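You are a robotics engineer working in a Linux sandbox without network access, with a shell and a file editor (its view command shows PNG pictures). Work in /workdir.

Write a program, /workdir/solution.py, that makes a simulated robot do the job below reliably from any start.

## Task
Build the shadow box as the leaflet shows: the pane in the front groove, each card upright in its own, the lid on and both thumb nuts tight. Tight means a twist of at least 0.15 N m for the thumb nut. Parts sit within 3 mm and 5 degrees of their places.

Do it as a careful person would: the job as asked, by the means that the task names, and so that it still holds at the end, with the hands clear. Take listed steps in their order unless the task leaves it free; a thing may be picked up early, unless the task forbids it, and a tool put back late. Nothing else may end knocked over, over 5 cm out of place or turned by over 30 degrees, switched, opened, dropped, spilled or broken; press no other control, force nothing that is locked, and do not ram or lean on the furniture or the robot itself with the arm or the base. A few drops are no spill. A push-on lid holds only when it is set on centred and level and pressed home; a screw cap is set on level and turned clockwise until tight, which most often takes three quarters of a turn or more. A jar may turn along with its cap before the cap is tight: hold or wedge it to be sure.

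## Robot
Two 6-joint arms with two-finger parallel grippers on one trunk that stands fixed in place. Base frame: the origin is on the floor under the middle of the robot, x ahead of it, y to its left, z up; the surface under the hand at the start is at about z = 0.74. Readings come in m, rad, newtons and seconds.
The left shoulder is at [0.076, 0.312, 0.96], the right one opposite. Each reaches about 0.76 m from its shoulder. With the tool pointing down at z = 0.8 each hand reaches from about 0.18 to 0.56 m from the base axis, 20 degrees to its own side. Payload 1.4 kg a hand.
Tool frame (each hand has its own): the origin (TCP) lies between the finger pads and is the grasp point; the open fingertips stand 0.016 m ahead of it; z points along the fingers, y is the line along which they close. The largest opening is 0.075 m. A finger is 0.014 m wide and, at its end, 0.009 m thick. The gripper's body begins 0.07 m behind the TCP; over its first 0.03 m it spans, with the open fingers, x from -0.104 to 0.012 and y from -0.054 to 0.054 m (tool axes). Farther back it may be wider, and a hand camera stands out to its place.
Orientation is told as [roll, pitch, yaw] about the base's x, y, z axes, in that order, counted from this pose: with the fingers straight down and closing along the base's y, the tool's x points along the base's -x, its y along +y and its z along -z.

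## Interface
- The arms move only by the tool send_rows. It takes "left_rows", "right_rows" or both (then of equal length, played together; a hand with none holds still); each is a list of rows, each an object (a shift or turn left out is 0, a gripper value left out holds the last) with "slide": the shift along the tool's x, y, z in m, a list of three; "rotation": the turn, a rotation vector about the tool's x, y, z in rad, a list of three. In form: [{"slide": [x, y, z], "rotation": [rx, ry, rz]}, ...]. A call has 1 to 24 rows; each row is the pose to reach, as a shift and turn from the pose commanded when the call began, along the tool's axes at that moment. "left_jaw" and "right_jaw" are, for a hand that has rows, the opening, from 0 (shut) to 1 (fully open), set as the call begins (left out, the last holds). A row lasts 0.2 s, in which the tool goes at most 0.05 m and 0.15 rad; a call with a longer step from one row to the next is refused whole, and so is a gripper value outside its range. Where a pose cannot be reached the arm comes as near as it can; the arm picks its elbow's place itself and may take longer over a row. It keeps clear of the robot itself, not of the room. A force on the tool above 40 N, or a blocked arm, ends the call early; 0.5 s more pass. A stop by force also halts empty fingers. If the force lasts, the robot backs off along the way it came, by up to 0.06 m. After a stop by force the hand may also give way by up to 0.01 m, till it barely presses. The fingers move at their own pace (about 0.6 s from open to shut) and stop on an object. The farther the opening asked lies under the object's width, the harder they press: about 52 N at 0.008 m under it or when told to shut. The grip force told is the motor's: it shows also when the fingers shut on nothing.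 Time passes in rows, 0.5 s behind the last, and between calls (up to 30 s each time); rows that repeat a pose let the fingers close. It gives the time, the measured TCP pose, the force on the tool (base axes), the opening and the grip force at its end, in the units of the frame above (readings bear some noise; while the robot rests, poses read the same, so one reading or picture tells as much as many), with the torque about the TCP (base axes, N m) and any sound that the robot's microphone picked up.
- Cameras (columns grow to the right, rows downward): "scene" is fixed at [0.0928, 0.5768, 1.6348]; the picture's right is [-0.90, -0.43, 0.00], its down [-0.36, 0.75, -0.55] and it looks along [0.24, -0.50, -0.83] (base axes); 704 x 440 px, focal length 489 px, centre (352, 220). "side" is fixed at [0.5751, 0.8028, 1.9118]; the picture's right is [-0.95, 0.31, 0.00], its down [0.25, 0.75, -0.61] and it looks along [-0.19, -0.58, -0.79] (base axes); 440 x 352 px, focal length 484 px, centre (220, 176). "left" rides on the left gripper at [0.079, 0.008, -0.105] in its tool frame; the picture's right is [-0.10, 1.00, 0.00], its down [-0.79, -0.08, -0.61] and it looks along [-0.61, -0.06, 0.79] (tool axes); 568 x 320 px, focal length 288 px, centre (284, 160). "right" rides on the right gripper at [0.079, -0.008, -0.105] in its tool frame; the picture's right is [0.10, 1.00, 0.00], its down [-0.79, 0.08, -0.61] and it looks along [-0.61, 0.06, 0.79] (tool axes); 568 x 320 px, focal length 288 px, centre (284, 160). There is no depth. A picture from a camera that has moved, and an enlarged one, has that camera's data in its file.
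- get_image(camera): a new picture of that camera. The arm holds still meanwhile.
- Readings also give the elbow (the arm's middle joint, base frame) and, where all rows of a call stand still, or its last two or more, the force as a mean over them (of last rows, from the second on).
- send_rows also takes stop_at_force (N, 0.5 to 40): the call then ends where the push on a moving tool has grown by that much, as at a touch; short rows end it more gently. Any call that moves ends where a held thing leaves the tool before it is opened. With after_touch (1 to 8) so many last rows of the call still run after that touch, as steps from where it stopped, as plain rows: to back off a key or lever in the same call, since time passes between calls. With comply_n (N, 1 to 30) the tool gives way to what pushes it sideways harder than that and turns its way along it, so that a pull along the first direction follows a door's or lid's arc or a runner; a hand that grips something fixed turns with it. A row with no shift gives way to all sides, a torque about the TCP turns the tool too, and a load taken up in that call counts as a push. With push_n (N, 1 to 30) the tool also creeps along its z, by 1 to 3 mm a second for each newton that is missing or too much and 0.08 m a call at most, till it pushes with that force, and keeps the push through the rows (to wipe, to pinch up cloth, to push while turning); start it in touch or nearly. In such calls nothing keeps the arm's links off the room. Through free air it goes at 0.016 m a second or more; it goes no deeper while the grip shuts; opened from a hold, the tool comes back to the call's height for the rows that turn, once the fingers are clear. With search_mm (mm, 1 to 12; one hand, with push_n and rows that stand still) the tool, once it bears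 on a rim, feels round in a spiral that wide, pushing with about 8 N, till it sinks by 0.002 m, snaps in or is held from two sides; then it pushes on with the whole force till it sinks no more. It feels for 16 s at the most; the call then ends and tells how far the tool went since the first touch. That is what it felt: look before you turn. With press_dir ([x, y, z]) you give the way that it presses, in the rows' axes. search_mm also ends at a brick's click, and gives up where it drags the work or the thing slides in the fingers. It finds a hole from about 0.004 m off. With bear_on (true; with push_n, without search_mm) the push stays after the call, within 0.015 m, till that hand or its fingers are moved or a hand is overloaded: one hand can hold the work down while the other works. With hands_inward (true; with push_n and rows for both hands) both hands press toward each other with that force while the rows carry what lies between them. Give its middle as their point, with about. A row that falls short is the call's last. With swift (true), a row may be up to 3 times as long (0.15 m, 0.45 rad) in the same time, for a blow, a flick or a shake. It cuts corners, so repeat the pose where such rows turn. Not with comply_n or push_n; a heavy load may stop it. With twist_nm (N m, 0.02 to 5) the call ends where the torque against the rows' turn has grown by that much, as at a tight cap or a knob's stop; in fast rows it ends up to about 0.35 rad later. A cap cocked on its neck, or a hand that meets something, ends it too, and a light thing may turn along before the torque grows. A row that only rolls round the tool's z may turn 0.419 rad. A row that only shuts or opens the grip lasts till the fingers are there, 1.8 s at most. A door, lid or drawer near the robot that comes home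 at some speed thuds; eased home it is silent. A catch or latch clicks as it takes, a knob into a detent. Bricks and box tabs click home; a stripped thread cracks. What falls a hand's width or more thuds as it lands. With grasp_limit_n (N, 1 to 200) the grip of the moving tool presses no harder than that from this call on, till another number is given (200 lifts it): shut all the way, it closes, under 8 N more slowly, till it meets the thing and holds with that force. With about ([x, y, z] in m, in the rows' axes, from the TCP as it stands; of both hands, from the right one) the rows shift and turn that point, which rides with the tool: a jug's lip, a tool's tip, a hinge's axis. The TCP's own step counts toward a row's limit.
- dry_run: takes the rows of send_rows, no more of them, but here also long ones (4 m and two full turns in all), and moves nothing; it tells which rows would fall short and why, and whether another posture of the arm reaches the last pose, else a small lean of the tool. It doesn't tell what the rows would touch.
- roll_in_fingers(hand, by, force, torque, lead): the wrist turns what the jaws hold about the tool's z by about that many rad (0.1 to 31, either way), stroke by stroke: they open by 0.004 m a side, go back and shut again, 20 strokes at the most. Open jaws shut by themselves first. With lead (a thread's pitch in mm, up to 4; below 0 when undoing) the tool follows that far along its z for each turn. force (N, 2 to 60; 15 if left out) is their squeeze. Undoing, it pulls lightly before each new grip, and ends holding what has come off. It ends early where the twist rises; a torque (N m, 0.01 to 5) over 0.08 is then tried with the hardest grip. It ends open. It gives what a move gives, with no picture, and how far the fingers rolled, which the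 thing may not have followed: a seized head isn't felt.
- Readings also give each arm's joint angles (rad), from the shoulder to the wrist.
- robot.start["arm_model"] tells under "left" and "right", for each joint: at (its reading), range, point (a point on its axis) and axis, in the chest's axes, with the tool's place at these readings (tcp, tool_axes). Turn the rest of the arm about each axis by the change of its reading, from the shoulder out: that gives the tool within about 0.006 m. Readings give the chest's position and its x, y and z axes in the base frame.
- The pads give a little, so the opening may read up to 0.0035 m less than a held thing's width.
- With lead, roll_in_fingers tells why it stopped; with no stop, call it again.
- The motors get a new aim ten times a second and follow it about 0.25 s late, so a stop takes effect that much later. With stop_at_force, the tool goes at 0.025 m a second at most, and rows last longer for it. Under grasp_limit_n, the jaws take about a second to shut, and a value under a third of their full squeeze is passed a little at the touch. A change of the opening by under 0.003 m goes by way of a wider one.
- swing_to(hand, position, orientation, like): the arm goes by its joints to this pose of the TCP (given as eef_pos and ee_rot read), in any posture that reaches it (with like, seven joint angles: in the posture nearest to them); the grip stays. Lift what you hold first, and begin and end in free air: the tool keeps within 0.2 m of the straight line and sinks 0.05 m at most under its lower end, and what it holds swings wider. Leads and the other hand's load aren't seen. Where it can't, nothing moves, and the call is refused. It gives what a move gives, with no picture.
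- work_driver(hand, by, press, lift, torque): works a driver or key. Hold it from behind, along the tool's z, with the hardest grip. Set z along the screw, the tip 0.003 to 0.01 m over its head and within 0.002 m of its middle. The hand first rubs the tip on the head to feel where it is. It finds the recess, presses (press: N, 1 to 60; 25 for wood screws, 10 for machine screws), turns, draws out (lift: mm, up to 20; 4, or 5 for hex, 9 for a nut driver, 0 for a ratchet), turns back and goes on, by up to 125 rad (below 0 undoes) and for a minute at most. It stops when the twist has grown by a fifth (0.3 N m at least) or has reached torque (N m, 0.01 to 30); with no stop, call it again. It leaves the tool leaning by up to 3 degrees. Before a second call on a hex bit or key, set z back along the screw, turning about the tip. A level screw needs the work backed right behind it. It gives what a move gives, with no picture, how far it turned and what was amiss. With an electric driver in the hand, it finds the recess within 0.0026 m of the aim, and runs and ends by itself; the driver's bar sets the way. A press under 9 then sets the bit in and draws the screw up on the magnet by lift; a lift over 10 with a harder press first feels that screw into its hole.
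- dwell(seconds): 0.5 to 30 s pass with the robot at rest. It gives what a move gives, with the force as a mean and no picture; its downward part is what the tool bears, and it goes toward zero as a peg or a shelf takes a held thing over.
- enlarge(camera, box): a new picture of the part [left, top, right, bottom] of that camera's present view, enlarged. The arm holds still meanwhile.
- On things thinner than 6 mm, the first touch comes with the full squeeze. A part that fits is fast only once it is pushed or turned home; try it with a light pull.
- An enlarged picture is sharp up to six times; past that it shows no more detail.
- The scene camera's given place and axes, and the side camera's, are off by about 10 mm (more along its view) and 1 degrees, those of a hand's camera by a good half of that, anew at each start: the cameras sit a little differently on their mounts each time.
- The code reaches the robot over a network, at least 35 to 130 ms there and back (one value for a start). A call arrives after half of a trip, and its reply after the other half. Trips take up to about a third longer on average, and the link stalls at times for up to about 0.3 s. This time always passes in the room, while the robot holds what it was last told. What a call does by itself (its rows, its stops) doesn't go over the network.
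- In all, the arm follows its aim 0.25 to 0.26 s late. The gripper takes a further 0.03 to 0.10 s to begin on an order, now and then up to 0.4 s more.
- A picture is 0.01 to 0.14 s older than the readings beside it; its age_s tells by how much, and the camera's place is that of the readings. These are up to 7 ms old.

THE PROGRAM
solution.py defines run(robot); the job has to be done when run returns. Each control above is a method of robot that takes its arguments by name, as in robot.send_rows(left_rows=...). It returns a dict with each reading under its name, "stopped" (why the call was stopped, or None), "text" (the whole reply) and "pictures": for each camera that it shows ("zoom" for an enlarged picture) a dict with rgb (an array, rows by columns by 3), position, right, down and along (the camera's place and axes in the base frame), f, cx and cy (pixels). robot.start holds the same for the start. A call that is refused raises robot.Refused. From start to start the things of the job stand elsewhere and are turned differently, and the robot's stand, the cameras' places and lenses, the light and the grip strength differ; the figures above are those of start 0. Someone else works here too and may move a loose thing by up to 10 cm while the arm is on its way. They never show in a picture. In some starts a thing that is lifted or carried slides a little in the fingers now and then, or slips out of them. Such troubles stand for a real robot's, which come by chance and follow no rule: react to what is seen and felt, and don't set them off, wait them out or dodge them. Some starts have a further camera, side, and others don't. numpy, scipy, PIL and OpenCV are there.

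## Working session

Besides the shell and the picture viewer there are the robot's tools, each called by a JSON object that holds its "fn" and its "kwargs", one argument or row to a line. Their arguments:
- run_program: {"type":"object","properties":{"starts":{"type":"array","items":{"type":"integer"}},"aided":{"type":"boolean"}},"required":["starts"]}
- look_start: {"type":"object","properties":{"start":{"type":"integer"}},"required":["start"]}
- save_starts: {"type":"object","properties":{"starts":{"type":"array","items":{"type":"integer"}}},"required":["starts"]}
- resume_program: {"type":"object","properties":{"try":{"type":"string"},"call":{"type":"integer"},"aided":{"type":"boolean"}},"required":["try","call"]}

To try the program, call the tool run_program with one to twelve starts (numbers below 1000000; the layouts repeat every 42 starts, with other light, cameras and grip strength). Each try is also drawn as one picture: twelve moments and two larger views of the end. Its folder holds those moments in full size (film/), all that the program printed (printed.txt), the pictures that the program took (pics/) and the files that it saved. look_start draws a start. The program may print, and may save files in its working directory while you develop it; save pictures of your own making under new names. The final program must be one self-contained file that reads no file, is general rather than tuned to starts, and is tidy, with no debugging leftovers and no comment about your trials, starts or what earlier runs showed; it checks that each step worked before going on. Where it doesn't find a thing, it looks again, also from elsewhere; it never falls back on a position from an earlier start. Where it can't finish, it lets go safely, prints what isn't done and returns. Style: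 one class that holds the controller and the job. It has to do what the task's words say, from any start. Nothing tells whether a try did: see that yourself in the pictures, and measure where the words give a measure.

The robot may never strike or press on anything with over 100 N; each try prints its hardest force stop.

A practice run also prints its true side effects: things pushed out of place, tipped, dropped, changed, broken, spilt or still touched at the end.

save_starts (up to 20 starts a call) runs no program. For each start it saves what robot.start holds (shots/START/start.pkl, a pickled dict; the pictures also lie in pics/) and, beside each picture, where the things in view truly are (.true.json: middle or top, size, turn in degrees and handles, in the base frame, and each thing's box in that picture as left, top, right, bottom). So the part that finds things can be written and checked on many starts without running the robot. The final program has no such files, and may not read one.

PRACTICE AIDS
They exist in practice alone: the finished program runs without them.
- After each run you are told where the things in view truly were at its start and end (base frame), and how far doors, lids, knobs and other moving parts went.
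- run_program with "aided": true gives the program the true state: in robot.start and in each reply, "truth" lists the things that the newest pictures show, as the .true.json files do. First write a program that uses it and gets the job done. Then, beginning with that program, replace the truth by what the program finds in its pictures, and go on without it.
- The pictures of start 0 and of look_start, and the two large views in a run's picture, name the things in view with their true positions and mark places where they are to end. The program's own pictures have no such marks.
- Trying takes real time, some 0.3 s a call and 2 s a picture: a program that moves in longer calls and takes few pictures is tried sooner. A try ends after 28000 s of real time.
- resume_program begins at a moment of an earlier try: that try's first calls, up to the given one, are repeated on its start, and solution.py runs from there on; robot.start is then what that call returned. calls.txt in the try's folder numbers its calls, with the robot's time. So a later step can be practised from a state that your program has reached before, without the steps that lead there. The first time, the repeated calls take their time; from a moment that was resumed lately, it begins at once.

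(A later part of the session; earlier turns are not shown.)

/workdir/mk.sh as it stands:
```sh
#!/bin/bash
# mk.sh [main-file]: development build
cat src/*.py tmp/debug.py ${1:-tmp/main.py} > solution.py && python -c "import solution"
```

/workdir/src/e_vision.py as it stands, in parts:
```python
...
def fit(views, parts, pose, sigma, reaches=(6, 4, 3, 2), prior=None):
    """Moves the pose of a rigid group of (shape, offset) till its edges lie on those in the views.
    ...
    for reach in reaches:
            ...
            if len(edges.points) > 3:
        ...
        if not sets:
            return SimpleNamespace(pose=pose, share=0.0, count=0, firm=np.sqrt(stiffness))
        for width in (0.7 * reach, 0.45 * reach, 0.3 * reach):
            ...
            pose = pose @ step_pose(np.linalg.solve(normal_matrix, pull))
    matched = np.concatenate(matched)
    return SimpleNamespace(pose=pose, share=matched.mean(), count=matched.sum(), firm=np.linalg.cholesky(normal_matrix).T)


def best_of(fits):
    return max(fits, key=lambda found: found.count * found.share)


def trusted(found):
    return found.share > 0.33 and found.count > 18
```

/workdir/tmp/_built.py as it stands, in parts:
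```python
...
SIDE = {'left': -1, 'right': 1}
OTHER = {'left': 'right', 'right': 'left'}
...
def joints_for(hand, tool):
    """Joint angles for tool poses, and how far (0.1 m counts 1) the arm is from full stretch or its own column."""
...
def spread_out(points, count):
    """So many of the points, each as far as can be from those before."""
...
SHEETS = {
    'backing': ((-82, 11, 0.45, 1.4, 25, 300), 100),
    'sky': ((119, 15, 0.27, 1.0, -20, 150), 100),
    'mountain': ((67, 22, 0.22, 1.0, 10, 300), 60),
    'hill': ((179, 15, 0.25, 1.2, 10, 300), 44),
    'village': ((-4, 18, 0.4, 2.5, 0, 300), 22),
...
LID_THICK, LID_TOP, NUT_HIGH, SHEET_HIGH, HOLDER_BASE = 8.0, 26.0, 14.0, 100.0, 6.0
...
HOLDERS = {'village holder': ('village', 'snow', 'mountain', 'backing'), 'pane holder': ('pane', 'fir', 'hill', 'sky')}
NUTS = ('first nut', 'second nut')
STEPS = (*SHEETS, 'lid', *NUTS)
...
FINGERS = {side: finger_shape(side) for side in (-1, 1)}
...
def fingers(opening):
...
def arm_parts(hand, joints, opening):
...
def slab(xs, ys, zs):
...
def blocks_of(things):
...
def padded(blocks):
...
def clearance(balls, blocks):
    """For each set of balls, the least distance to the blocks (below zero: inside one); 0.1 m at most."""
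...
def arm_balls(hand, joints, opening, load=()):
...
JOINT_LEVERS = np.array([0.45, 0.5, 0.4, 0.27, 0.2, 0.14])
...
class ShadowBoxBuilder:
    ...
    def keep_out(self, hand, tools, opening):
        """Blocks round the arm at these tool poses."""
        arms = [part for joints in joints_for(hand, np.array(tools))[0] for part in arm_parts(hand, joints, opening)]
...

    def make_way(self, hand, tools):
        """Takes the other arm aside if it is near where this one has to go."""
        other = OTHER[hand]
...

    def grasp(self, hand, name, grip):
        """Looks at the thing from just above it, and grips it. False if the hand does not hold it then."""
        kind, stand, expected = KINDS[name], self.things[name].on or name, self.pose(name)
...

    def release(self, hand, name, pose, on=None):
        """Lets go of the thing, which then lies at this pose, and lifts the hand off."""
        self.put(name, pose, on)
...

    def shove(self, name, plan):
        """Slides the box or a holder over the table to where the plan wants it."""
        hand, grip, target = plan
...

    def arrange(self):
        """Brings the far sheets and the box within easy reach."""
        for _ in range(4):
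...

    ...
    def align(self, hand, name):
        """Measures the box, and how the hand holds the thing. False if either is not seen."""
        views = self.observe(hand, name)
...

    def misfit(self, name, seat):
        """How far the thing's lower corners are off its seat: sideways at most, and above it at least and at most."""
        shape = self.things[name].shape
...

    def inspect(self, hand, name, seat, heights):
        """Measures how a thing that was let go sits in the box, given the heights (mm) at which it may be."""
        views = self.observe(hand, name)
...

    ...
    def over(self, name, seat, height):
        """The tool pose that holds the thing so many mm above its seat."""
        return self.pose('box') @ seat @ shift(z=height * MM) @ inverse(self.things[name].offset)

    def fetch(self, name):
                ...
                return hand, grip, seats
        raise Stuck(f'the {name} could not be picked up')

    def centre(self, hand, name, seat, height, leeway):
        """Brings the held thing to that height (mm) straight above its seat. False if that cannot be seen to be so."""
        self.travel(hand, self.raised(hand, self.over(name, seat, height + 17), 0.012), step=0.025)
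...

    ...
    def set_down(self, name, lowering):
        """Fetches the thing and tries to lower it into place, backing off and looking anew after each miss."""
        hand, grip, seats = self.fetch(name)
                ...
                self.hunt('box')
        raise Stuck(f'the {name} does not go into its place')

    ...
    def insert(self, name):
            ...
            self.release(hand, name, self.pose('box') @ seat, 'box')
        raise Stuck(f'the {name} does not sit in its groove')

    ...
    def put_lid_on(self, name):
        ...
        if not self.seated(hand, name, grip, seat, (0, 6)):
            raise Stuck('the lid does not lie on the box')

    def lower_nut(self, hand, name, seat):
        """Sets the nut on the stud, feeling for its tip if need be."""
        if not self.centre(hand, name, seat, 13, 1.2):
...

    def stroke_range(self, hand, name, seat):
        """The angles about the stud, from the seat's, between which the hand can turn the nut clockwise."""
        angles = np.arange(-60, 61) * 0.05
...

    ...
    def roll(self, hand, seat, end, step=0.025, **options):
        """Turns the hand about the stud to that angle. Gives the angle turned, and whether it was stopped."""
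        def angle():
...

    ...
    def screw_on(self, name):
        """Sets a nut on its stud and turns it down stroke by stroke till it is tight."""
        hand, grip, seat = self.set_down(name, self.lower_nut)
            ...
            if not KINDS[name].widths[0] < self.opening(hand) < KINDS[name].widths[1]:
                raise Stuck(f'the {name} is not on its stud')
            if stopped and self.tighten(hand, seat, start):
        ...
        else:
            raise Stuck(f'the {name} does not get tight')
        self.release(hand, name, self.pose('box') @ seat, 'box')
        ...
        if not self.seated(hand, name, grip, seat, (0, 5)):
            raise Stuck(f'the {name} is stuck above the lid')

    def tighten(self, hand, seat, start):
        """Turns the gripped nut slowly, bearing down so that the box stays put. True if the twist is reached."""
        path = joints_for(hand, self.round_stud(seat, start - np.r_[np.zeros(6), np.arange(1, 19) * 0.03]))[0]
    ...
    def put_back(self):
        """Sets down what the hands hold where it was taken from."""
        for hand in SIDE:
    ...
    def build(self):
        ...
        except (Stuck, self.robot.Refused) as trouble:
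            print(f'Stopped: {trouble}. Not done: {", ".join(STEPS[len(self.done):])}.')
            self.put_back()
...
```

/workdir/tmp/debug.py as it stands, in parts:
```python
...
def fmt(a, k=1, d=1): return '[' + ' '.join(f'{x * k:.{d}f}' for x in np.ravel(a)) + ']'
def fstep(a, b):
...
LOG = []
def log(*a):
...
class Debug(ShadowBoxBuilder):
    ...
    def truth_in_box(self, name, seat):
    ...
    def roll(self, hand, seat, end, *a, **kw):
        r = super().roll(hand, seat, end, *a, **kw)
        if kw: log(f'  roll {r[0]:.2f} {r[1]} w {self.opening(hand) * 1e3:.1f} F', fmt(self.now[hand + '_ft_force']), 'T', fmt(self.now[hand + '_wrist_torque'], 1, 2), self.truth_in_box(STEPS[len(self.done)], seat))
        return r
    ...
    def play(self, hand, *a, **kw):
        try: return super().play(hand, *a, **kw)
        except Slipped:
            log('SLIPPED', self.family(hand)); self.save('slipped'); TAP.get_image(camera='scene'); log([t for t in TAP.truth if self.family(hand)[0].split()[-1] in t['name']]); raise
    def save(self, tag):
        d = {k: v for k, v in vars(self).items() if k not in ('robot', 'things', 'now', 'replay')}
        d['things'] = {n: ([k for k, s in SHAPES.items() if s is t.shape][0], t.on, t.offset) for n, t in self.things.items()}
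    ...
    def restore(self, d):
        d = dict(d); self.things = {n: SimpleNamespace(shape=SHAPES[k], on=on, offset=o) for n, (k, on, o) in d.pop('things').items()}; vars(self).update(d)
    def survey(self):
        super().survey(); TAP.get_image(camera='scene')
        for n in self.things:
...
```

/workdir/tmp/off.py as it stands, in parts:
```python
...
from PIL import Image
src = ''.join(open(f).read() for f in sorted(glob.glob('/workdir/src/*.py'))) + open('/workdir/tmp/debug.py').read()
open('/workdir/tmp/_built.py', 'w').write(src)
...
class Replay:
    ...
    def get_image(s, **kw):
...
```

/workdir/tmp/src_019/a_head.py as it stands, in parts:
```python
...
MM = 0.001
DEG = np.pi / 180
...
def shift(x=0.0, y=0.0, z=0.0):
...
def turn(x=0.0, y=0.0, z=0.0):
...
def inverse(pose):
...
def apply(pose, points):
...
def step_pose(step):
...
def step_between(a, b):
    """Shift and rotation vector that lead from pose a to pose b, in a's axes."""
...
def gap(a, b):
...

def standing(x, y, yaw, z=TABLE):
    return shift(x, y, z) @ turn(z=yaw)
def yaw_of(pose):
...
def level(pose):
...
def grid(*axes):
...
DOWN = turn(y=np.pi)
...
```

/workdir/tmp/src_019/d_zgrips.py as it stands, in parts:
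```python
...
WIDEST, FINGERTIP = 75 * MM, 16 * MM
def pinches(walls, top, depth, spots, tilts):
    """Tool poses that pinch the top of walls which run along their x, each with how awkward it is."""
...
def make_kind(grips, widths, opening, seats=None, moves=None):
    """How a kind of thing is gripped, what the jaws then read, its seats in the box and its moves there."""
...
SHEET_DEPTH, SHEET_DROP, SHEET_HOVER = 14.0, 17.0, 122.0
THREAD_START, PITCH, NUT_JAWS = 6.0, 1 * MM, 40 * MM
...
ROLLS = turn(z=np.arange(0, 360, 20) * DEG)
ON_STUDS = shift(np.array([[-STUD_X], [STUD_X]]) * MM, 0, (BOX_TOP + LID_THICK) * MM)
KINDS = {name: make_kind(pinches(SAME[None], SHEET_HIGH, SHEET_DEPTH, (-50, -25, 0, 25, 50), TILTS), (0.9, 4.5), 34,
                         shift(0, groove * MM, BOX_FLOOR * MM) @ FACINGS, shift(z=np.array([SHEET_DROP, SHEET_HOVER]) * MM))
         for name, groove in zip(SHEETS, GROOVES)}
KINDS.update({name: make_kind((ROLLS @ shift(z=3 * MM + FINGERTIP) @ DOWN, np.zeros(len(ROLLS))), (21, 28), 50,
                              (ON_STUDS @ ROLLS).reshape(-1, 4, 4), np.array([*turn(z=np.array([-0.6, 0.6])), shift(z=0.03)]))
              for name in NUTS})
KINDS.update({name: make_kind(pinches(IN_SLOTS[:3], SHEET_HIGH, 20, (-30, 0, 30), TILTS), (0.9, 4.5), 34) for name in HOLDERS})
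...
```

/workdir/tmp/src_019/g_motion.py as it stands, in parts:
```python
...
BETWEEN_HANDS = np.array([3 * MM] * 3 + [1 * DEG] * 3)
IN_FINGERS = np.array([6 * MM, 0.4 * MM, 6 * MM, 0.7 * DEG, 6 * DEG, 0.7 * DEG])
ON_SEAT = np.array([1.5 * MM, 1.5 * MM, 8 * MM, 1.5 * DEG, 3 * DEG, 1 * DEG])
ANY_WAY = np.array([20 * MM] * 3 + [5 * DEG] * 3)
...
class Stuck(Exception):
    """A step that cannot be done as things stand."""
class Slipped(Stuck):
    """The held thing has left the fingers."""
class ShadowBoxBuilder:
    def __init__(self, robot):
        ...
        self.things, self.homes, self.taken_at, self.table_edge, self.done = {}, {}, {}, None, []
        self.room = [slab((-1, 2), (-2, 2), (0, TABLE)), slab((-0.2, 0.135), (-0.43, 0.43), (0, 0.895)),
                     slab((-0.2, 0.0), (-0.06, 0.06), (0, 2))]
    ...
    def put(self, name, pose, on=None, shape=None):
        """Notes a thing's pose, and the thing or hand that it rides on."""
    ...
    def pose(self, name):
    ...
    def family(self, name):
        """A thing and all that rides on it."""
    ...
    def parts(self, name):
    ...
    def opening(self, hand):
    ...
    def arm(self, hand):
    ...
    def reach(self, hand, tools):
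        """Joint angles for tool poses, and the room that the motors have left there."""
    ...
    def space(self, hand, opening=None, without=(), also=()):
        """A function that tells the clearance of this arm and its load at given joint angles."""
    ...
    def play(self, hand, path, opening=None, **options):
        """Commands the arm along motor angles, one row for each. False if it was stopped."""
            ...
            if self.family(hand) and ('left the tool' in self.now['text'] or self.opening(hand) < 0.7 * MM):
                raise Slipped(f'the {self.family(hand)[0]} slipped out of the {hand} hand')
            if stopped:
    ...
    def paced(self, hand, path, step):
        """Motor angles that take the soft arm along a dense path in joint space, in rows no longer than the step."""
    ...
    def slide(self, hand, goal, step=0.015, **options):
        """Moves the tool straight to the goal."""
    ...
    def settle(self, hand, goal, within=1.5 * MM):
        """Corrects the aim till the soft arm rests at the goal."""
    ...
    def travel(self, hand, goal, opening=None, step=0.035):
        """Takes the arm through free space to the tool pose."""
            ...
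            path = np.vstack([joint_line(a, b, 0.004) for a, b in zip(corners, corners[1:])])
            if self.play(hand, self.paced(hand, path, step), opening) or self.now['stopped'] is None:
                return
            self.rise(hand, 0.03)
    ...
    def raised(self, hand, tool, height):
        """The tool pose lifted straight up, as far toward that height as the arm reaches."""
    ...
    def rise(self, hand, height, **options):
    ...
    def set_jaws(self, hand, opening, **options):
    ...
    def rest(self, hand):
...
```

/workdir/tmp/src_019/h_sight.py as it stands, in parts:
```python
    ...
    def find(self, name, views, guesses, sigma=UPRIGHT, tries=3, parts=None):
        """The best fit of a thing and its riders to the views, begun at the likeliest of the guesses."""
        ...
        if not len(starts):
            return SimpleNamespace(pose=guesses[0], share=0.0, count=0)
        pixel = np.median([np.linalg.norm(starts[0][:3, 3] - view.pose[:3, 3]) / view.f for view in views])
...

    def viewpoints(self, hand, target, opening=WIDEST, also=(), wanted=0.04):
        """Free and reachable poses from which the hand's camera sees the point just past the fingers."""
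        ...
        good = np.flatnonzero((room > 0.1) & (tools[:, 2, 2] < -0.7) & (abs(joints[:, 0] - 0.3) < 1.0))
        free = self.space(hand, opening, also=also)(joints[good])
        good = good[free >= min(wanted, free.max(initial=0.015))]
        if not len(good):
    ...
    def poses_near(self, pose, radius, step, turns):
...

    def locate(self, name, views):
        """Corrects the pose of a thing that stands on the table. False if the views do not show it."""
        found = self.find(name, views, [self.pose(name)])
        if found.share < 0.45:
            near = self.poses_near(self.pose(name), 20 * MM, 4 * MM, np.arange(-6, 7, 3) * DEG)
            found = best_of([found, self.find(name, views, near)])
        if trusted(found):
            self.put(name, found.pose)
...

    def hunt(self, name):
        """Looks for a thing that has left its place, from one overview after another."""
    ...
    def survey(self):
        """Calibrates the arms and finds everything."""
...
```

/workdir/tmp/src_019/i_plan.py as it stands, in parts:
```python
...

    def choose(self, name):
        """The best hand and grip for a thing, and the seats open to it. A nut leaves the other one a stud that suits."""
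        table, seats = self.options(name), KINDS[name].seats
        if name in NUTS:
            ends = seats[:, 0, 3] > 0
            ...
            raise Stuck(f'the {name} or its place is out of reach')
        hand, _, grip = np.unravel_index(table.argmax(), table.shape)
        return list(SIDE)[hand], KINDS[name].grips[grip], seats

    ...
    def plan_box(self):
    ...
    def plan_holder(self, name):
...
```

```bash
cd /workdir && python - <<'EOF'
def sub(p, a, b):
    s = open(p).read(); assert s.count(a) == 1, (p, a, s.count(a)); open(p, 'w').write(s.replace(a, b))
# ---- vision
p = 'src/e_vision.py'
sub(p, """    matched = np.concatenate(matched)
    return SimpleNamespace(pose=pose, share=matched.mean(), count=matched.sum(), firm=np.linalg.cholesky(normal_matrix).T)
""", """    matched = np.concatenate(matched)
    spread = np.linalg.inv(normal_matrix) + np.diag(np.square([0.15 * MM] * 3 + [0.08 * DEG] * 3))
    return SimpleNamespace(pose=pose, share=matched.mean(), count=matched.sum(),
                           firm=np.linalg.inv(np.linalg.cholesky(spread)))


def reconcile(near, far):
    \"\"\"The poses of two things on which two views agree best, given both fits in each; the far camera may be anywhere.\"\"\"
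    fits = [*near, *far]

    def poses(x):
        first, second, third = (found.pose @ step_pose(step) for found, step in zip(fits, x.reshape(3, 6)))
        return first, second, third, third @ inverse(first) @ second

    def misses(x):
        return np.concatenate([found.firm @ step_between(found.pose, pose) for found, pose in zip(fits, poses(x))])

    return poses(least_squares(misses, np.zeros(18), x_scale=MM).x)[:2]
""")
# ---- grips
p = 'src/d_zgrips.py'
sub(p, """KINDS.update({name: make_kind((ROLLS @ shift(z=3 * MM + FINGERTIP) @ DOWN, np.zeros(len(ROLLS))), (21, 28), 50,
                              (ON_STUDS @ ROLLS).reshape(-1, 4, 4), np.array([*turn(z=np.array([-0.6, 0.6])), shift(z=0.03)]))
              for name in NUTS})""", """KINDS.update({name: make_kind(pinches(ROLLS[:len(ROLLS) // 2], NUT_HIGH, 10.5, (0,), (0, 16)), (21, 28), 50,
                              (ON_STUDS @ ROLLS).reshape(-1, 4, 4), np.array([*turn(z=np.array([-0.6, 0.6])), shift(z=0.03)]))
              for name in NUTS})""")
# ---- motion
p = 'src/g_motion.py'
sub(p, "slab((-0.2, 0.135), (-0.43, 0.43), (0, 0.895))", "slab((-0.2, 0.16), (-0.43, 0.43), (0, 0.865))")
sub(p, """                raise Slipped(f'the {self.family(hand)[0]} slipped out of the {hand} hand')""",
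"""                name = self.family(hand)[0]
                self.put(name, self.pose(name))
                raise Slipped(f'the {name} slipped out of the {hand} hand')""")
sub(p, """            if self.play(hand, self.paced(hand, path, step), opening) or self.now['stopped'] is None:
                return""", """            if self.play(hand, self.paced(hand, path, step), opening) or gap(self.tool(hand), goal)[0] < 0.02:
                return""")
# ---- sight
p = 'src/h_sight.py'
sub(p, """    def locate(self, name, views):
        \"\"\"Corrects the pose of a thing that stands on the table. False if the views do not show it.\"\"\"
        found = self.find(name, views, [self.pose(name)])
        if found.share < 0.45:
            near = self.poses_near(self.pose(name), 20 * MM, 4 * MM, np.arange(-6, 7, 3) * DEG)
            found = best_of([found, self.find(name, views, near)])
        if trusted(found):""", """    def refind(self, name, views):
        \"\"\"The best fit of a thing that stands on the table, near where it is thought to be.\"\"\"
        found = self.find(name, views, [self.pose(name)])
        if found.share < 0.45:
            near = self.poses_near(self.pose(name), 40 * MM, 4 * MM, np.arange(-9, 10, 3) * DEG * (name not in NUTS))
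            found = best_of([found, self.find(name, views, near, tries=2)])
        return found

    def locate(self, name, views):
        \"\"\"Corrects the pose of a thing that stands on the table. False if the views do not show it.\"\"\"
        found = self.refind(name, views)
        if trusted(found):""")
sub(p, """            return SimpleNamespace(pose=guesses[0], share=0.0, count=0)""", """            return fit([], parts, guesses[0], sigma)""")
# ---- plan
p = 'src/i_plan.py'
sub(p, """    def choose(self, name):
        \"\"\"The best hand and grip for a thing, and the seats open to it. A nut leaves the other one a stud that suits.\"\"\"
        table, seats = self.options(name), KINDS[name].seats
""", """    def choose(self, name, failures):
        \"\"\"The best hand and grip for a thing, and the seats open to it. A nut leaves the other one a stud that suits.\"\"\"
        table, seats = self.options(name), KINDS[name].seats
""")
sub(p, """        hand, _, grip = np.unravel_index(table.argmax(), table.shape)
""", """        for hand, grip in failures:
            table[list(SIDE).index(hand), :, [gap(grip, other)[1] < 0.1 for other in KINDS[name].grips]] -= 0.08
        hand, _, grip = np.unravel_index(table.argmax(), table.shape)
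""")
EOF
cat > src/j_job.py <<'EOF'

    # ------------------------------------------------------------ taking and placing

    def keep_out(self, hand, tools, opening):
        """Blocks round the arm at these tool poses."""
        arms = [part for joints in joints_for(hand, np.array(tools))[0] for part in arm_parts(hand, joints, opening)]
        return padded(blocks_of(arms))

    def make_way(self, hand, tools):
        """Takes the other arm aside if it is near where this one has to go."""
        other = OTHER[hand]
        if clearance(arm_balls(other, self.joints(other), WIDEST), self.keep_out(hand, tools, 0.04)) < 0.015:
            self.rest(other)

    def grasp(self, hand, name, grip):
        """Looks at the thing from just above it, and grips it. False if the hand does not hold it then."""
        kind, stand, expected = KINDS[name], self.things[name].on or name, self.pose(name)
        for look in (True, False):
            self.make_way(hand, [self.raised(hand, expected @ grip, height) for height in (0, 0.13)])
            self.travel(hand, self.raised(hand, expected @ grip, 0.055), kind.opening)
            if not look or self.locate(stand, [self.look(hand)]):
                break
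            self.hunt(stand)
            if not close(expected, self.pose(name)):
                break
        if not close(expected, self.pose(name)):
            return False
        goal = self.pose(name) @ grip
        self.settle(hand, shift(z=0.024) @ goal, 4 * MM)
        if self.slide(hand, goal, stop_at_force=12) and self.settle(hand, goal, 2 * MM):
            self.set_jaws(hand, 0)
            if kind.widths[0] < self.opening(hand) < kind.widths[1]:
                off = step_between(self.tool(hand), goal) * [1, 0, 1, 0, 1, 0]
                self.put(name, self.tool(hand) @ step_pose(off) @ inverse(grip), hand)
                self.taken_at[hand] = self.tool(hand)
                return True
            self.set_jaws(hand, kind.opening)
        self.rise(hand, 0.055)
        return False

    def release(self, hand, name, pose, on=None):
        """Lets go of the thing, which then lies at this pose, and lifts the hand off."""
        self.put(name, pose, on)
        self.set_jaws(hand, 16 * MM if name in SHEETS else KINDS[name].opening)
        self.rise(hand, 0.06)

    def shove(self, name, plan):
        """Slides the box or a holder over the table to where the plan wants it."""
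        hand, grip, target = plan
        self.make_way(hand, [target @ grip])
        if not self.grasp(hand, name, grip):
            return
        lift = shift(z=12 * MM * (name == 'box'))
        self.slide(hand, lift @ self.tool(hand), 0.006)
        self.slide(hand, lift @ target @ grip, 0.008)
        self.settle(hand, lift @ target @ grip, 3 * MM)
        self.slide(hand, inverse(lift) @ self.tool(hand), 0.006)
        self.release(hand, name, level(self.pose(name)))
        if not self.locate(name, [self.look(hand)]):
            self.hunt(name)

    def arrange(self):
        """Brings the far sheets and the box within easy reach."""
        for _ in range(4):
            plans = 0
            for name in (*HOLDERS, 'box'):
                plan = self.plan_box() if name == 'box' else self.plan_holder(name)
                if plan:
                    self.shove(name, plan)
                    plans += 1
            if not plans:
                return

    def best_seat(self, hand, name, seats):
        """The one of the seats that the hand reaches best, as it holds the thing."""
        grip = inverse(self.things[name].offset)
        rooms = [self.reach(hand, self.pose('box') @ seats @ move @ grip)[1] for move in KINDS[name].moves]
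        return seats[np.min(rooms, axis=0).argmax()]

    def watch(self, hand, name, seat, anew=False):
        """Sends the other hand to where its camera shows the box and the thing (anew: not where it is)."""
        other, tool = OTHER[hand], self.tool(hand)
        marks = apply(self.pose(name), spread_out(self.things[name].shape.points, 16))
        target = (apply(self.pose('box'), [0, 0, 0.06]) + marks.mean(0)) / 2
        lowest = self.over(name, seat, 0) if self.family(hand) else tool
        options = self.viewpoints(other, target, self.keep_out(hand, [lowest], 0.04), 0.025)
        eyes = (options.tools @ self.mount[other])[:, None, None, :3, 3]
        lines = marks[:, None] + (eyes - marks[:, None]) * np.linspace(0.03, 0.7, 20)[:, None]
        seen = (clearance(np.concatenate([lines, 0 * lines[..., :1]], -1), blocks_of(self.arm(hand))) > 0).mean(1)
        face_on = np.minimum(abs(options.sight @ tool[:3, 1]), 0.6)
        way = np.linalg.norm((options.joints - self.joints(other)) * JOINT_LEVERS, axis=1)
        best = np.argmax(seen + face_on - 2 * abs(options.distance - 0.33) - 0.3 * way - anew * (way < 0.1))
        self.travel(other, options.tools[best], WIDEST)
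        self.play(other, [self.aim[other]])

    def observe(self, hand, name):
        """Measures the box for this hand. Gives both hands' views, set to agree on it; None if it is not seen."""
        far, near = self.look(OTHER[hand], self.corners('box', name)), self.look(hand)
        far.box = self.refind('box', [far])
        if not trusted(far.box):
            return None
        near.box = self.find('box', [near], [far.box.pose], BETWEEN_HANDS)
        if not trusted(near.box):
            near.box = fit([], [], far.box.pose, BETWEEN_HANDS)
        far.pose, far.box.pose = near.box.pose @ inverse(far.box.pose) @ far.pose, near.box.pose
        self.put('box', near.box.pose)
        return far, near

    def gauge(self, hand, views):
        """The tool pose that the held thing seems to have in the views, however it has slid in the fingers."""
        held = self.find(hand, views, [self.tool(hand)], IN_FINGERS)
        if held.share < 0.4:
            x, z, angle = grid((-0.018, -0.006, 0.006, 0.018), (-0.005, 0.005, 0.015), np.arange(-24, 25, 8) * DEG).T
            held = best_of([held, self.find(hand, views, self.tool(hand) @ shift(x, 0, z) @ turn(y=angle), IN_FINGERS, 6)])
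        return held

    def align(self, hand, name):
        """Measures the box, and how the hand holds the thing. False if either is not seen."""
        views = self.observe(hand, name)
        held = views and self.gauge(hand, views)
        if not held or not trusted(held):
            return False
        far, near = views
        box, tool = reconcile((near.box, fit([near], self.parts(hand), held.pose, IN_FINGERS, (3, 2))),
                              (far.box, fit([far], self.parts(hand), held.pose, ANY_WAY, (4, 3, 2))))
        self.put('box', box)
        self.put(name, tool @ self.things[name].offset, hand)
        return True

    def misfit(self, name, seat):
        """How far the thing's lower corners are off its seat: sideways at most, and above it at least and at most."""
        shape = self.things[name].shape
        corners = grid(*zip(shape.low[:2], shape.high[:2]), (0,)) * (name not in NUTS)
        off = apply(inverse(self.pose('box') @ seat) @ self.pose(name), corners) - corners
        return SimpleNamespace(aside=np.hypot(off[:, 0], off[:, 1]).max(), low=off[:, 2].min(), high=off[:, 2].max())

    def inspect(self, hand, name, seat, heights):
        """Measures how a thing that was let go sits in the box, given the heights (mm) at which it may be."""
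        views = self.observe(hand, name)
        if views:
            fits = [self.find(name, views, [self.pose('box') @ seat @ shift(z=height * MM)], ON_SEAT) for height in heights]
            found = max(fits, key=lambda one: one.share + 0.06 * (one is fits[0]))
            if trusted(found):
                self.put(name, found.pose, 'box')
                return self.misfit(name, seat)
        return None

    def seated(self, hand, name, seat, heights):
        """Whether the thing is seen to sit on its seat; the other hand looks from elsewhere before it says no."""
        for anew in (False, True):
            if anew:
                self.watch(hand, name, seat, anew)
            off = self.inspect(hand, name, seat, heights)
            self.put(name, self.pose('box') @ seat, 'box')
            if off and off.aside < 3 * MM and off.high < 2.5 * MM:
                return True
        return False

    def over(self, name, seat, height):
        """The tool pose that holds the thing so many mm above its seat."""
        return self.pose('box') @ seat @ shift(z=height * MM) @ inverse(self.things[name].offset)

    def fetch(self, name):
        """Picks the thing up. Gives the hand and the seats that are open to it."""
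        failures = []
        for _ in range(6):
            self.arrange()
            hand, grip, seats = self.choose(name, failures)
            if self.grasp(hand, name, grip):
                self.rise(hand, 0.13)
                return hand, seats
            failures.append((hand, grip))
        raise Stuck(f'the {name} could not be picked up')

    def centre(self, hand, name, seat, height, leeway):
        """Brings the held thing to that height (mm) straight above its seat. False if that cannot be seen to be so."""
        for attempt in range(7):
            box = self.pose('box')
            if not self.align(hand, name) or not close(box, self.pose('box')):
                return False
            off = self.misfit(name, seat)
            if off.aside < (leeway + 0.15 * attempt) * MM and off.high < (height + 4) * MM:
                return True
            self.slide(hand, self.over(name, seat, height), 0.006, stop_at_force=12)
            self.settle(hand, self.over(name, seat, height), MM)
        return False

    def lower(self, hand, name, seat, height):
        return self.slide(hand, self.over(name, seat, height), 0.005, stop_at_force=12)

    def set_down(self, name, lowering):
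        """Fetches the thing and tries to lower it into place, backing off and looking anew after each miss."""
        hand, seats = self.fetch(name)
        clear = KINDS[name].moves[-1][2, 3]
        for attempt in range(6):
            seat = self.best_seat(hand, name, seats)
            hover = self.raised(hand, self.over(name, seat, clear / MM), 0.012)
            self.make_way(hand, [hover])
            self.travel(hand, hover, step=0.025)
            self.watch(hand, name, seat, attempt % 2 == 1)
            if lowering(hand, name, seat):
                return hand, seat
            self.rise(hand, max(clear - self.misfit(name, seat).low, 0.005), step=0.008)
            if not self.locate('box', [self.look(OTHER[hand])]):
                self.hunt('box')
        raise Stuck(f'the {name} does not go into its place')

    # ------------------------------------------------------------ the steps of the leaflet

    def lower_sheet(self, hand, name, seat):
        if not self.centre(hand, name, seat, 105, 2.0):
            return False
        for height in (88, 55):
            if not (self.lower(hand, name, seat, height) and self.align(hand, name)):
                return False
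            off = self.misfit(name, seat)
            if off.aside > 4.5 * MM or off.low > (height + 8) * MM:
                return False
        return self.lower(hand, name, seat, SHEET_DROP)

    def insert(self, name):
        """Slides a sheet down its groove; if it is not seen to be home then, presses it till it is felt to be."""
        hand, seat = self.set_down(name, self.lower_sheet)
        on_top = self.over(name, seat, SHEET_DEPTH - 4)
        self.release(hand, name, self.pose('box') @ seat, 'box')
        if self.seated(hand, name, seat, (0, 6, 12, 18)):
            return
        for _ in range(2):
            self.set_jaws(hand, 0)
            self.slide(hand, on_top, 0.005, stop_at_force=10)
            tips = apply(inverse(self.pose(name)) @ self.tool(hand), FINGERS[1].solids[0])
            self.release(hand, name, self.pose(name), 'box')
            if tips[:, 2].min() < (SHEET_HIGH + 2.5) * MM:
                return
        raise Stuck(f'the {name} does not sit in its groove')

    def lower_lid(self, hand, name, seat):
        if not self.centre(hand, name, seat, 21, 1.2):
            return False
        self.lower(hand, name, seat, 0)
        held = self.gauge(hand, [self.look(hand)])
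        if trusted(held):
            self.put(name, held.pose @ self.things[name].offset, hand)
        return trusted(held) and self.misfit(name, seat).high < 7 * MM

    def put_lid_on(self, name):
        hand, seat = self.set_down(name, self.lower_lid)
        self.lower(hand, name, seat, -1)
        self.release(hand, name, self.pose('box') @ seat, 'box')
        if not self.seated(hand, name, seat, (0, 6)):
            raise Stuck('the lid does not lie on the box')

    def lower_nut(self, hand, name, seat):
        """Sets the nut on the stud, feeling for its tip if need be."""
        if not self.centre(hand, name, seat, 13, 1.2):
            return False
        self.lower(hand, name, seat, THREAD_START - 3)
        for feel in (False, True):
            if feel:
                down = -self.tool(hand)[2, :3]
                self.play(hand, [self.aim[hand]] * 6, push_n=8, search_mm=4, press_dir=down.tolist())
            if not self.align(hand, name):
                return False
            off = self.misfit(name, seat)
            if off.aside < 2 * MM and off.low < (THREAD_START + 1.5) * MM:
                return True
        return False

    def stroke_range(self, hand, seat):
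        """The angles about the stud, from the seat's, between which the hand can turn the nut clockwise."""
        angles = np.arange(-60, 61) * 0.05
        joints, room = self.reach(hand, self.round_stud(seat, angles))
        free = self.space(hand, NUT_JAWS, self.family('box'))(joints)
        blocked = np.flatnonzero((room < min(0.1, room[60])) | (free < min(0.02, free[60])))
        low, high = blocked[blocked < 60].max(initial=0) + 1, blocked[blocked > 60].min(initial=120) - 1
        middle = np.clip(60, min(low + 25, (low + high) // 2), max(high - 25, (low + high) // 2))
        return angles[min(high, middle + 25)], angles[max(low, middle - 25)]

    def round_stud(self, seat, angles):
        return self.pose('box') @ seat @ turn(z=angles) @ shift(z=6.5 * MM + FINGERTIP) @ DOWN

    def angle_on(self, hand, seat):
        return yaw_of(inverse(self.pose('box') @ seat) @ self.tool(hand) @ DOWN)

    def roll(self, hand, seat, end, **options):
        """Turns the hand about the stud to that angle. Gives the angle turned, and whether it was stopped."""
        start = self.angle_on(hand, seat)
        path = joints_for(hand, self.round_stud(seat, np.linspace(start, end, 60)))[0]
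        stopped = not self.play(hand, self.paced(hand, path, 0.025), **options)
        return start - self.angle_on(hand, seat), stopped

    def regrip(self, hand, name, seat, angle):
        """Lets go of the nut on its stud, turns the hand back to that angle and grips the nut again."""
        self.set_jaws(hand, NUT_JAWS)
        self.roll(hand, seat, angle)
        self.locate('box', [self.look(hand)])
        self.settle(hand, self.round_stud(seat, angle))
        self.set_jaws(hand, 0)
        if not KINDS[name].widths[0] < self.opening(hand) < KINDS[name].widths[1]:
            raise Stuck(f'the {name} is not on its stud')

    def tighten(self, hand, seat, start):
        """Turns the gripped nut slowly, bearing down so that the box stays put. True if the twist is reached."""
        path = joints_for(hand, self.round_stud(seat, start - np.r_[np.zeros(6), np.arange(1, 19) * 0.03]))[0]
        self.play(hand, path - path[0] + self.aim[hand], push_n=15, twist_nm=0.42)
        return 'torque' in (self.now['stopped'] or '')

    def screw_on(self, name):
        """Sets a nut on its stud and turns it down stroke by stroke till it is tight."""
        hand, seat = self.set_down(name, self.lower_nut)
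        self.rest(OTHER[hand])
        seat = seat @ turn(z=self.angle_on(hand, seat))
        stud = self.pose('box') @ seat
        self.slide(hand, stud @ turn(z=-0.6) @ inverse(stud) @ self.tool(hand))
        start, end = self.stroke_range(hand, seat)
        total, stopped = 0.6, False
        while total < 9 * 2 * np.pi:
            height = max(THREAD_START * MM - total / (2 * np.pi) * PITCH, 0)
            self.put(name, self.pose('box') @ seat @ shift(z=height), 'box')
            self.regrip(hand, name, seat, start)
            if stopped and self.tighten(hand, seat, start):
                break
            turned, stopped = self.roll(hand, seat, end, twist_nm=0.2)
            total += max(turned, 0.5)
        else:
            raise Stuck(f'the {name} does not get tight')
        self.release(hand, name, self.pose('box') @ seat, 'box')
        self.watch(hand, name, seat)
        if not self.seated(hand, name, seat, (0, 5)):
            raise Stuck(f'the {name} is stuck above the lid')

    def put_back(self):
        """Sets down what the hands hold where it was taken from."""
        for hand in SIDE:
            if self.family(hand):
                name, place = self.family(hand)[0], self.taken_at[hand]
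                self.rise(hand, 0.1)
                self.travel(hand, self.raised(hand, place, 0.04))
                self.slide(hand, place, 0.005, stop_at_force=8)
                self.release(hand, name, self.pose(name))

    def build(self):
        try:
            if not self.things:
                self.survey()
            for name in STEPS[len(self.done):]:
                (self.insert if name in SHEETS else self.screw_on if name in NUTS else self.put_lid_on)(name)
                self.done.append(name)
        except (Stuck, self.robot.Refused) as trouble:
            print(f'Stopped: {trouble}. Not done: {", ".join(STEPS[len(self.done):])}.')
            self.put_back()
        for hand in SIDE:
            self.rest(hand)
EOF
python - <<'EOF'
def sub(p, a, b):
    s = open(p).read(); assert s.count(a) == 1, (p, a, s.count(a)); open(p, 'w').write(s.replace(a, b))
sub('/workdir/src/a_head.py', "def standing(", '''def close(a, b):
    distance, angle = gap(a, b)
    return distance < 0.022 and angle < 0.2


def standing(''')
p='/workdir/src/h_sight.py'
sub(p, "def viewpoints(self, hand, target, opening=WIDEST, also=(), wanted=0.04):", "def viewpoints(self, hand, target, also=(), wanted=0.04):")
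sub(p, "self.space(hand, opening, also=also)(joints[good])", "self.space(hand, WIDEST, also=also)(joints[good])")
sub(p, "free.max(initial=0.015))]", "free.max(initial=0.01))]")
sub('/workdir/src/e_vision.py', "count=0, firm=np.sqrt(stiffness))", "count=0, firm=np.sqrt(stiffness))")
p='/workdir/tmp/debug.py'
sub(p, """        try: return super().play(hand, *a, **kw)
        except Slipped:
            log('SLIPPED', self.family(hand)); self.save('slipped'); TAP.get_image(camera='scene'); log([t for t in TAP.truth if self.family(hand)[0].split()[-1] in t['name']]); raise""",
"""        held = self.family(hand)
        try: return super().play(hand, *a, **kw)
        except Slipped:
            log('SLIPPED', held); self.save('slipped'); TAP.get_image(camera='scene'); log([t for t in TAP.truth if held[0].split()[-1] in t['name']]); raise""")
sub(p, "    def hunt(self, name):", """    def regrip(self, hand, name, seat, angle):
        super().regrip(hand, name, seat, angle); log('  regrip', fstep(self.round_stud(seat, angle), self.tool(hand)), f'w {self.opening(hand) * 1e3:.1f}', self.truth_in_box(name, seat)); self.save('g'); LOG.pop()
    def stroke_range(self, hand, seat):
        r = super().stroke_range(hand, seat); log('  RANGE', hand, fmt(r, 1, 2)); return r
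    def hunt(self, name):""")
sub(p, """'T', fmt(self.now[hand + '_wrist_torque'], 1, 2), self.truth_in_box(STEPS[len(self.done)], seat))""", """'T', fmt(self.now[hand + '_wrist_torque'], 1, 2))""")
sub(p, "if k not in ('robot', 'things', 'now', 'replay')}", "if k not in ('robot', 'things', 'now', 'replay', 'room')}")
sub(p, "d = dict(d); self.things", "d = dict(d); d.pop('room', None); self.things")
EOF
grep -n "==  before first" runs/019_start1/log.txt runs/019_start11/log.txt; python - <<'EOF'
exec(open('/workdir/tmp/off.py').read())
print(KINDS['first nut'].grips[:4], KINDS['first nut'].awkward[:4], len(KINDS['first nut'].grips))
EOF
```

```text
runs/019_start1/log.txt:386:320   514s ==  before first nut real 1128s cpu 229s
runs/019_start11/log.txt:494:398   645s ==  before first nut real 1339s cpu 270s
[[[-1.      0.      0.     -0.    ]
  [ 0.      1.      0.      0.    ]
  [-0.      0.     -1.      0.0195]
  [ 0.      0.      0.      1.    ]]

 [[-0.9613  0.     -0.2756  0.0044]
  [ 0.      1.      0.      0.    ]
  [ 0.2756  0.     -0.9613  0.0189]
  [ 0.      0.      0.      1.    ]]

 [[ 1.     -0.     -0.      0.    ]
  [-0.     -1.      0.     -0.    ]
  [-0.      0.     -1.      0.0195]
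  [ 0.      0.      0.      1.    ]]

 [[ 0.9613 -0.      0.2756 -0.0044]
  [-0.     -1.     -0.      0.    ]
  [ 0.2756  0.     -0.9613  0.0189]
  [ 0.      0.      0.      1.    ]]] [0.     0.0133 0.     0.0133] 36
```

```bash
cd /workdir && cat > tmp/ed.py <<'EOF'
def sub(p, a, b):
    p = '/workdir/' + p; s = open(p).read(); assert s.count(a) == 1, (p, a, s.count(a)); open(p, 'w').write(s.replace(a, b))
def between(p, a, b, new):
    p = '/workdir/' + p; s = open(p).read(); i = s.index(a); j = s.index(b, i); open(p, 'w').write(s[:i] + new + s[j:])
EOF
python - <<'EOF'
exec(open('/workdir/tmp/ed.py').read())
p='src/j_job.py'
between(p, "    def grasp(", "        goal = self.pose(name) @ grip", '''    def approach(self, hand, name, grip):
        tool = self.pose(name) @ grip
        self.make_way(hand, [tool, self.raised(hand, tool, 0.13)])
        self.travel(hand, self.raised(hand, tool, 0.055), KINDS[name].opening)

    def grasp(self, hand, name, grip):
        """Looks at the thing from just above it, and grips it. False if the hand does not hold it then."""
        kind, stand, expected = KINDS[name], self.things[name].on or name, self.pose(name)
        self.approach(hand, name, grip)
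        if not self.locate(stand, [self.look(hand)]):
            self.hunt(stand)
            if close(expected, self.pose(name)):
                self.approach(hand, name, grip)
        if not close(expected, self.pose(name)):
            return False
''')
between(p, "    def insert(", "    def lower_lid(", '''    def insert(self, name):
        """Slides a sheet down its groove; if it is not seen to be home then, presses it till it is felt to be."""
        def tips_above(tool):
            return apply(inverse(self.pose(name)) @ tool, FINGERS[1].solids[0])[:, 2].min() - SHEET_HIGH * MM

        hand, seat = self.set_down(name, self.lower_sheet)
        grip = inverse(self.things[name].offset)
        self.release(hand, name, self.pose('box') @ seat, 'box')
        if self.seated(hand, name, seat, (0, 6, 12, 18)):
            return
        for _ in range(2):
            tool = self.pose(name) @ grip
            self.set_jaws(hand, 0)
            self.slide(hand, shift(z=-tips_above(tool) - 3 * MM) @ tool, 0.005, stop_at_force=10)
            height = tips_above(self.tool(hand))
            self.release(hand, name, self.pose(name), 'box')
            if height < 2.5 * MM:
                return
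        raise Stuck(f'the {name} does not sit in its groove')

''')
sub(p, """            if not self.things:
                self.survey()
""", """            self.survey()
""")
sub('tmp/debug.py', "        super().survey(); TAP", "        if self.things: return\n        super().survey(); TAP")
EOF
cat > tmp/r1.py <<'EOF'
RESUME = ('019_start11', 398)
def main(b):
    b.build(); log('DONE', b.done)
EOF
./mk.sh tmp/r1.py
```

```text
(no output)
```

{"fn": "resume_program", "kwargs": {
  "try": "019_start11",
  "call": 398,
  "aided": true
}}

```text
start 11: the program ran to its end; ended at 1358 s after 366 calls; force stops 0; side effects: none; picture: runs/022_start11/film.png
truly, at the start (base frame, m): box frame middle [0.472, 0.048, 0.808], turned 174.0 degrees; front pane middle [0.395, -0.215, 0.796], turned -64.0 degrees; snow card middle [0.482, 0.246, 0.796], turned -94.0 degrees; fir card middle [0.439, -0.195, 0.796], turned -64.0 degrees; village card middle [0.434, 0.249, 0.796], turned -94.0 degrees; hill card middle [0.482, -0.174, 0.796], turned -64.0 degrees; mountain card middle [0.53, 0.243, 0.796], turned -94.0 degrees; sky card middle [0.525, -0.153, 0.796], turned -64.0 degrees; backing card middle [0.578, 0.239, 0.796], turned -94.0 degrees; frame lid middle [0.285, 0.159, 0.753], turned -83.0 degrees; thumb nut middle [0.311, -0.069, 0.747], turned -23.0 degrees; thumb nut middle [0.246, -0.256, 0.747], turned 83.0 degrees; ribbon reel middle [0.335, 0.555, 0.749], turned -80.0 degrees; card holder middle [0.46, -0.184, 0.754], turned -64.0 degrees; red mailer right inner wall middle [0.343, 0.685, 0.741], turned to -0.0 degrees (shut 90.0, open 0.0); red mailer right wall top middle [0.343, 0.715, 0.741], turned to -0.0 degrees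 (shut 90.0, open 0.0)
truly, at the end (base frame, m): box frame middle [0.429, 0.016, 0.808], turned 91.0 degrees; front pane middle [0.471, 0.017, 0.808], turned -89.0 degrees; snow card middle [0.46, 0.016, 0.808], turned -89.0 degrees; fir card middle [0.447, 0.016, 0.808], turned -89.0 degrees; village card middle [0.436, 0.016, 0.808], turned -89.0 degrees; hill card middle [0.423, 0.017, 0.808], turned -89.0 degrees; mountain card middle [0.411, 0.015, 0.808], turned -89.0 degrees; sky card middle [0.399, 0.016, 0.808], turned 91.0 degrees; backing card middle [0.387, 0.016, 0.808], turned -89.0 degrees; frame lid middle [0.429, 0.015, 0.872], turned -89.0 degrees; thumb nut middle [0.428, 0.096, 0.874], turned -35.0 degrees; thumb nut middle [0.43, -0.064, 0.874], turned -33.0 degrees; card holder middle [0.468, 0.244, 0.754], turned -79.0 degrees; card holder middle [0.46, -0.184, 0.754], turned -64.0 degrees; ribbon reel middle [0.335, 0.555, 0.749], turned -80.0 degrees
truly, parts that move: red mailer right inner wall turns from 90 (shut) to 0 (open) degrees: -0 at the start, -0 to -0 on the way, -0 at the end; red mailer right wall top turns from 90 (shut) to 0 (open) degrees: -0 at the start, -0 to -0 on the way, -0 at the end
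```

```bash
cd /workdir && grep -v "  find box\|    slide " runs/022_start11/log.txt | cut -c1-170 | awk 'NR<32 || /TIGHT|!|True w|INSPECT|==|RANGE|ALIGN|end/' ; cat runs/022_start11/printed.txt
```

```text
398     0s ==  before first nut real 0s cpu 2s
398     0s GRASP first nut left [0 0 19] tilt -0
399   647s     travel r [0.250 -0.290 1.000] left [-2.6 -1.0 2.2] room 0.10 free 99 w 74.5
400   651s     travel l [0.317 -0.066 0.815] left [0.8 1.0 -2.7] room 0.44 free 14 w 50.0
401   651s   find first nut [401] share 0.45 n 41 [1.6 -2.2 0.6][0.2 0.1 -0.5] 0.1s
405   657s   grasped True w 24.3
407   662s     travel l [0.433 0.102 0.926] left [0.3 1.9 -2.0] room 0.17 free 35 w 24.3
408   664s     travel r [0.301 -0.101 0.999] left [0.1 -0.1 2.5] room 0.85 free 75 w 74.5
411   665s   find left [410, 411] share 0.68 n 74 [2.8 0.0 -2.5][0.0 -1.2 -0.0] 0.2s
411   665s   ALIGN True [-1.9 0.5 45.4][-1.3 0.3 0.5] mid believed [-1.9 0.7 45.3] true [-3.9 0.7 45.0] tilt 1
418   674s   find left [417, 418] share 0.55 n 57 [0.0 0.0 -0.0][0.0 0.0 -0.0] 0.2s
418   674s   ALIGN True [-1.2 0.1 9.9][0.2 0.7 -0.1] mid believed [-1.1 0.1 9.9] true [-3.0 0.5 9.0] tilt 1
421   678s   find left [420, 421] share 0.55 n 58 [0.0 0.0 -0.1][0.0 0.1 -0.0] 0.2s
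421   678s   ALIGN True [-0.8 0.1 9.7][0.2 -0.5 -0.3] mid believed [-0.9 0.1 9.7] true [-2.1 -0.6 9.0] tilt 0
422   698s   ! send_rows | the left tool went since the first touch: [0.0019, 0.0009, -0.0047]
424   698s   find left [423, 424] share 0.58 n 52 [-0.2 0.1 -1.2][0.1 -1.8 0.0] 0.2s
424   698s   ALIGN True [1.5 0.6 6.3][-0.1 -1.1 -0.6] mid believed [1.4 0.6 6.3] true [0.0 0.0 6.0] tilt 0
425   702s     travel r [0.250 -0.290 1.000] left [-1.6 0.3 0.3] room 0.10 free 97 w 74.5
426   705s   RANGE left [1.50 -1.00]
434   717s   regrip [1.4 0.0 1.5][0.1 0.4 -0.1] w 24.6 true [0.0 0.0 6.0] yaw -50.0 tilt 0 box [0.43, 0.016] 90.0
435   722s   roll 2.50 False w 24.6 F [4.3 -2.3 -1.3] T [0.28 0.16 0.04]
441   733s   regrip [1.4 -0.3 -0.4][0.1 0.2 0.2] w 24.3 true [0.0 0.0 5.0] yaw 167.0 tilt 0 box [0.43, 0.017] 90.0
442   738s   roll 2.49 False w 24.2 F [1.2 0.9 -0.5] T [-0.01 -0.19 0.05]
450   750s   regrip [1.5 -0.3 -0.2][-0.1 0.5 -0.2] w 22.8 true [0.0 0.0 5.0] yaw 23.0 tilt 0 box [0.43, 0.017] 90.0
451   755s   roll 2.50 False w 22.8 F [5.1 -2.8 -0.3] T [0.20 0.31 0.05]
457   766s   regrip [1.0 -0.1 0.4][0.0 0.1 -0.1] w 23.7 true [0.0 0.0 5.0] yaw -124.0 tilt 0 box [0.43, 0.017] 90.0
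458   770s   roll 2.50 False w 23.2 F [4.4 -3.2 0.4] T [0.17 0.27 0.06]
466   784s   regrip [0.9 -0.4 -0.5][0.1 0.0 -0.2] w 24.0 true [0.0 0.0 4.0] yaw 100.0 tilt 0 box [0.43, 0.017] 90.0
467   789s   roll 2.49 False w 23.0 F [2.1 -1.5 -0.2] T [-0.14 -0.14 0.04]
472   799s   regrip [0.1 0.7 0.1][0.1 0.1 0.1] w 23.8 true [0.0 0.0 4.0] yaw -34.0 tilt 0 box [0.43, 0.017] 90.0
473   804s   roll 2.50 False w 22.8 F [5.8 -3.1 0.0] T [0.22 0.28 0.06]
544   960s   ! send_rows | stopped in row 14 (left hand): the torque grew by the amount asked; the commanded pose is now the measured one
544   960s   roll 1.58 True w 22.6 F [-2.7 2.5 -0.2] T [-0.14 0.05 -0.05]
553   977s   ! send_rows | stopped in row 15 (left hand): the torque grew by the amount asked; the commanded pose is now the measured one
553   977s   TIGHTEN True [0.4 -0.7 1.2][0.6 -0.5 11.3] true [-0.0 -0.6 0.0] yaw -26.0 tilt 0 box [0.429, 0.018] 91.0
559   983s   INSPECT first nut [0.3 0.3 0.3] true [-0.0 -0.6 0.0] yaw -35.0 tilt 0 box [0.429, 0.018] 91.0
559   983s ==  before second nut real 583s cpu 44s
565   995s   grasped True w 24.4
572  1009s   ALIGN True [-5.4 0.3 44.2][-0.6 -0.0 0.5] mid believed [-5.4 0.3 44.2] true [-4.0 0.7 44.0] tilt 0
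579  1017s   ALIGN True [-0.4 -1.1 11.9][0.7 -1.0 -0.3] mid believed [-0.5 -1.2 11.9] true [1.0 -1.4 11.0] tilt 1
582  1021s   ALIGN True [-0.9 -0.4 6.2][0.5 0.6 0.1] mid believed [-0.8 -0.5 6.2] true [0.0 0.6 6.0] tilt 0
584  1030s   RANGE right [0.85 -0.65]
748  1329s   ! send_rows | stopped in row 3 (right hand): the torque grew by the amount asked; the commanded pose is now the measured one
748  1329s   roll 0.15 True w 23.0 F [-2.8 -1.3 0.6] T [-0.09 0.04 0.02]
756  1342s   ! send_rows | stopped in row 16 (right hand): the torque grew by the amount asked; the commanded pose is now the measured one
756  1342s   TIGHTEN True [0.5 -0.1 2.1][-1.1 -0.2 12.5] true [-0.3 -0.3 0.0] yaw -29.0 tilt 0 box [0.429, 0.016] 91.0
762  1348s   INSPECT second nut [0.2 0.0 0.0] true [-0.3 -0.3 0.0] yaw -33.0 tilt 0 box [0.429, 0.016] 91.0
764  1358s end real 1231s cpu 99s
```

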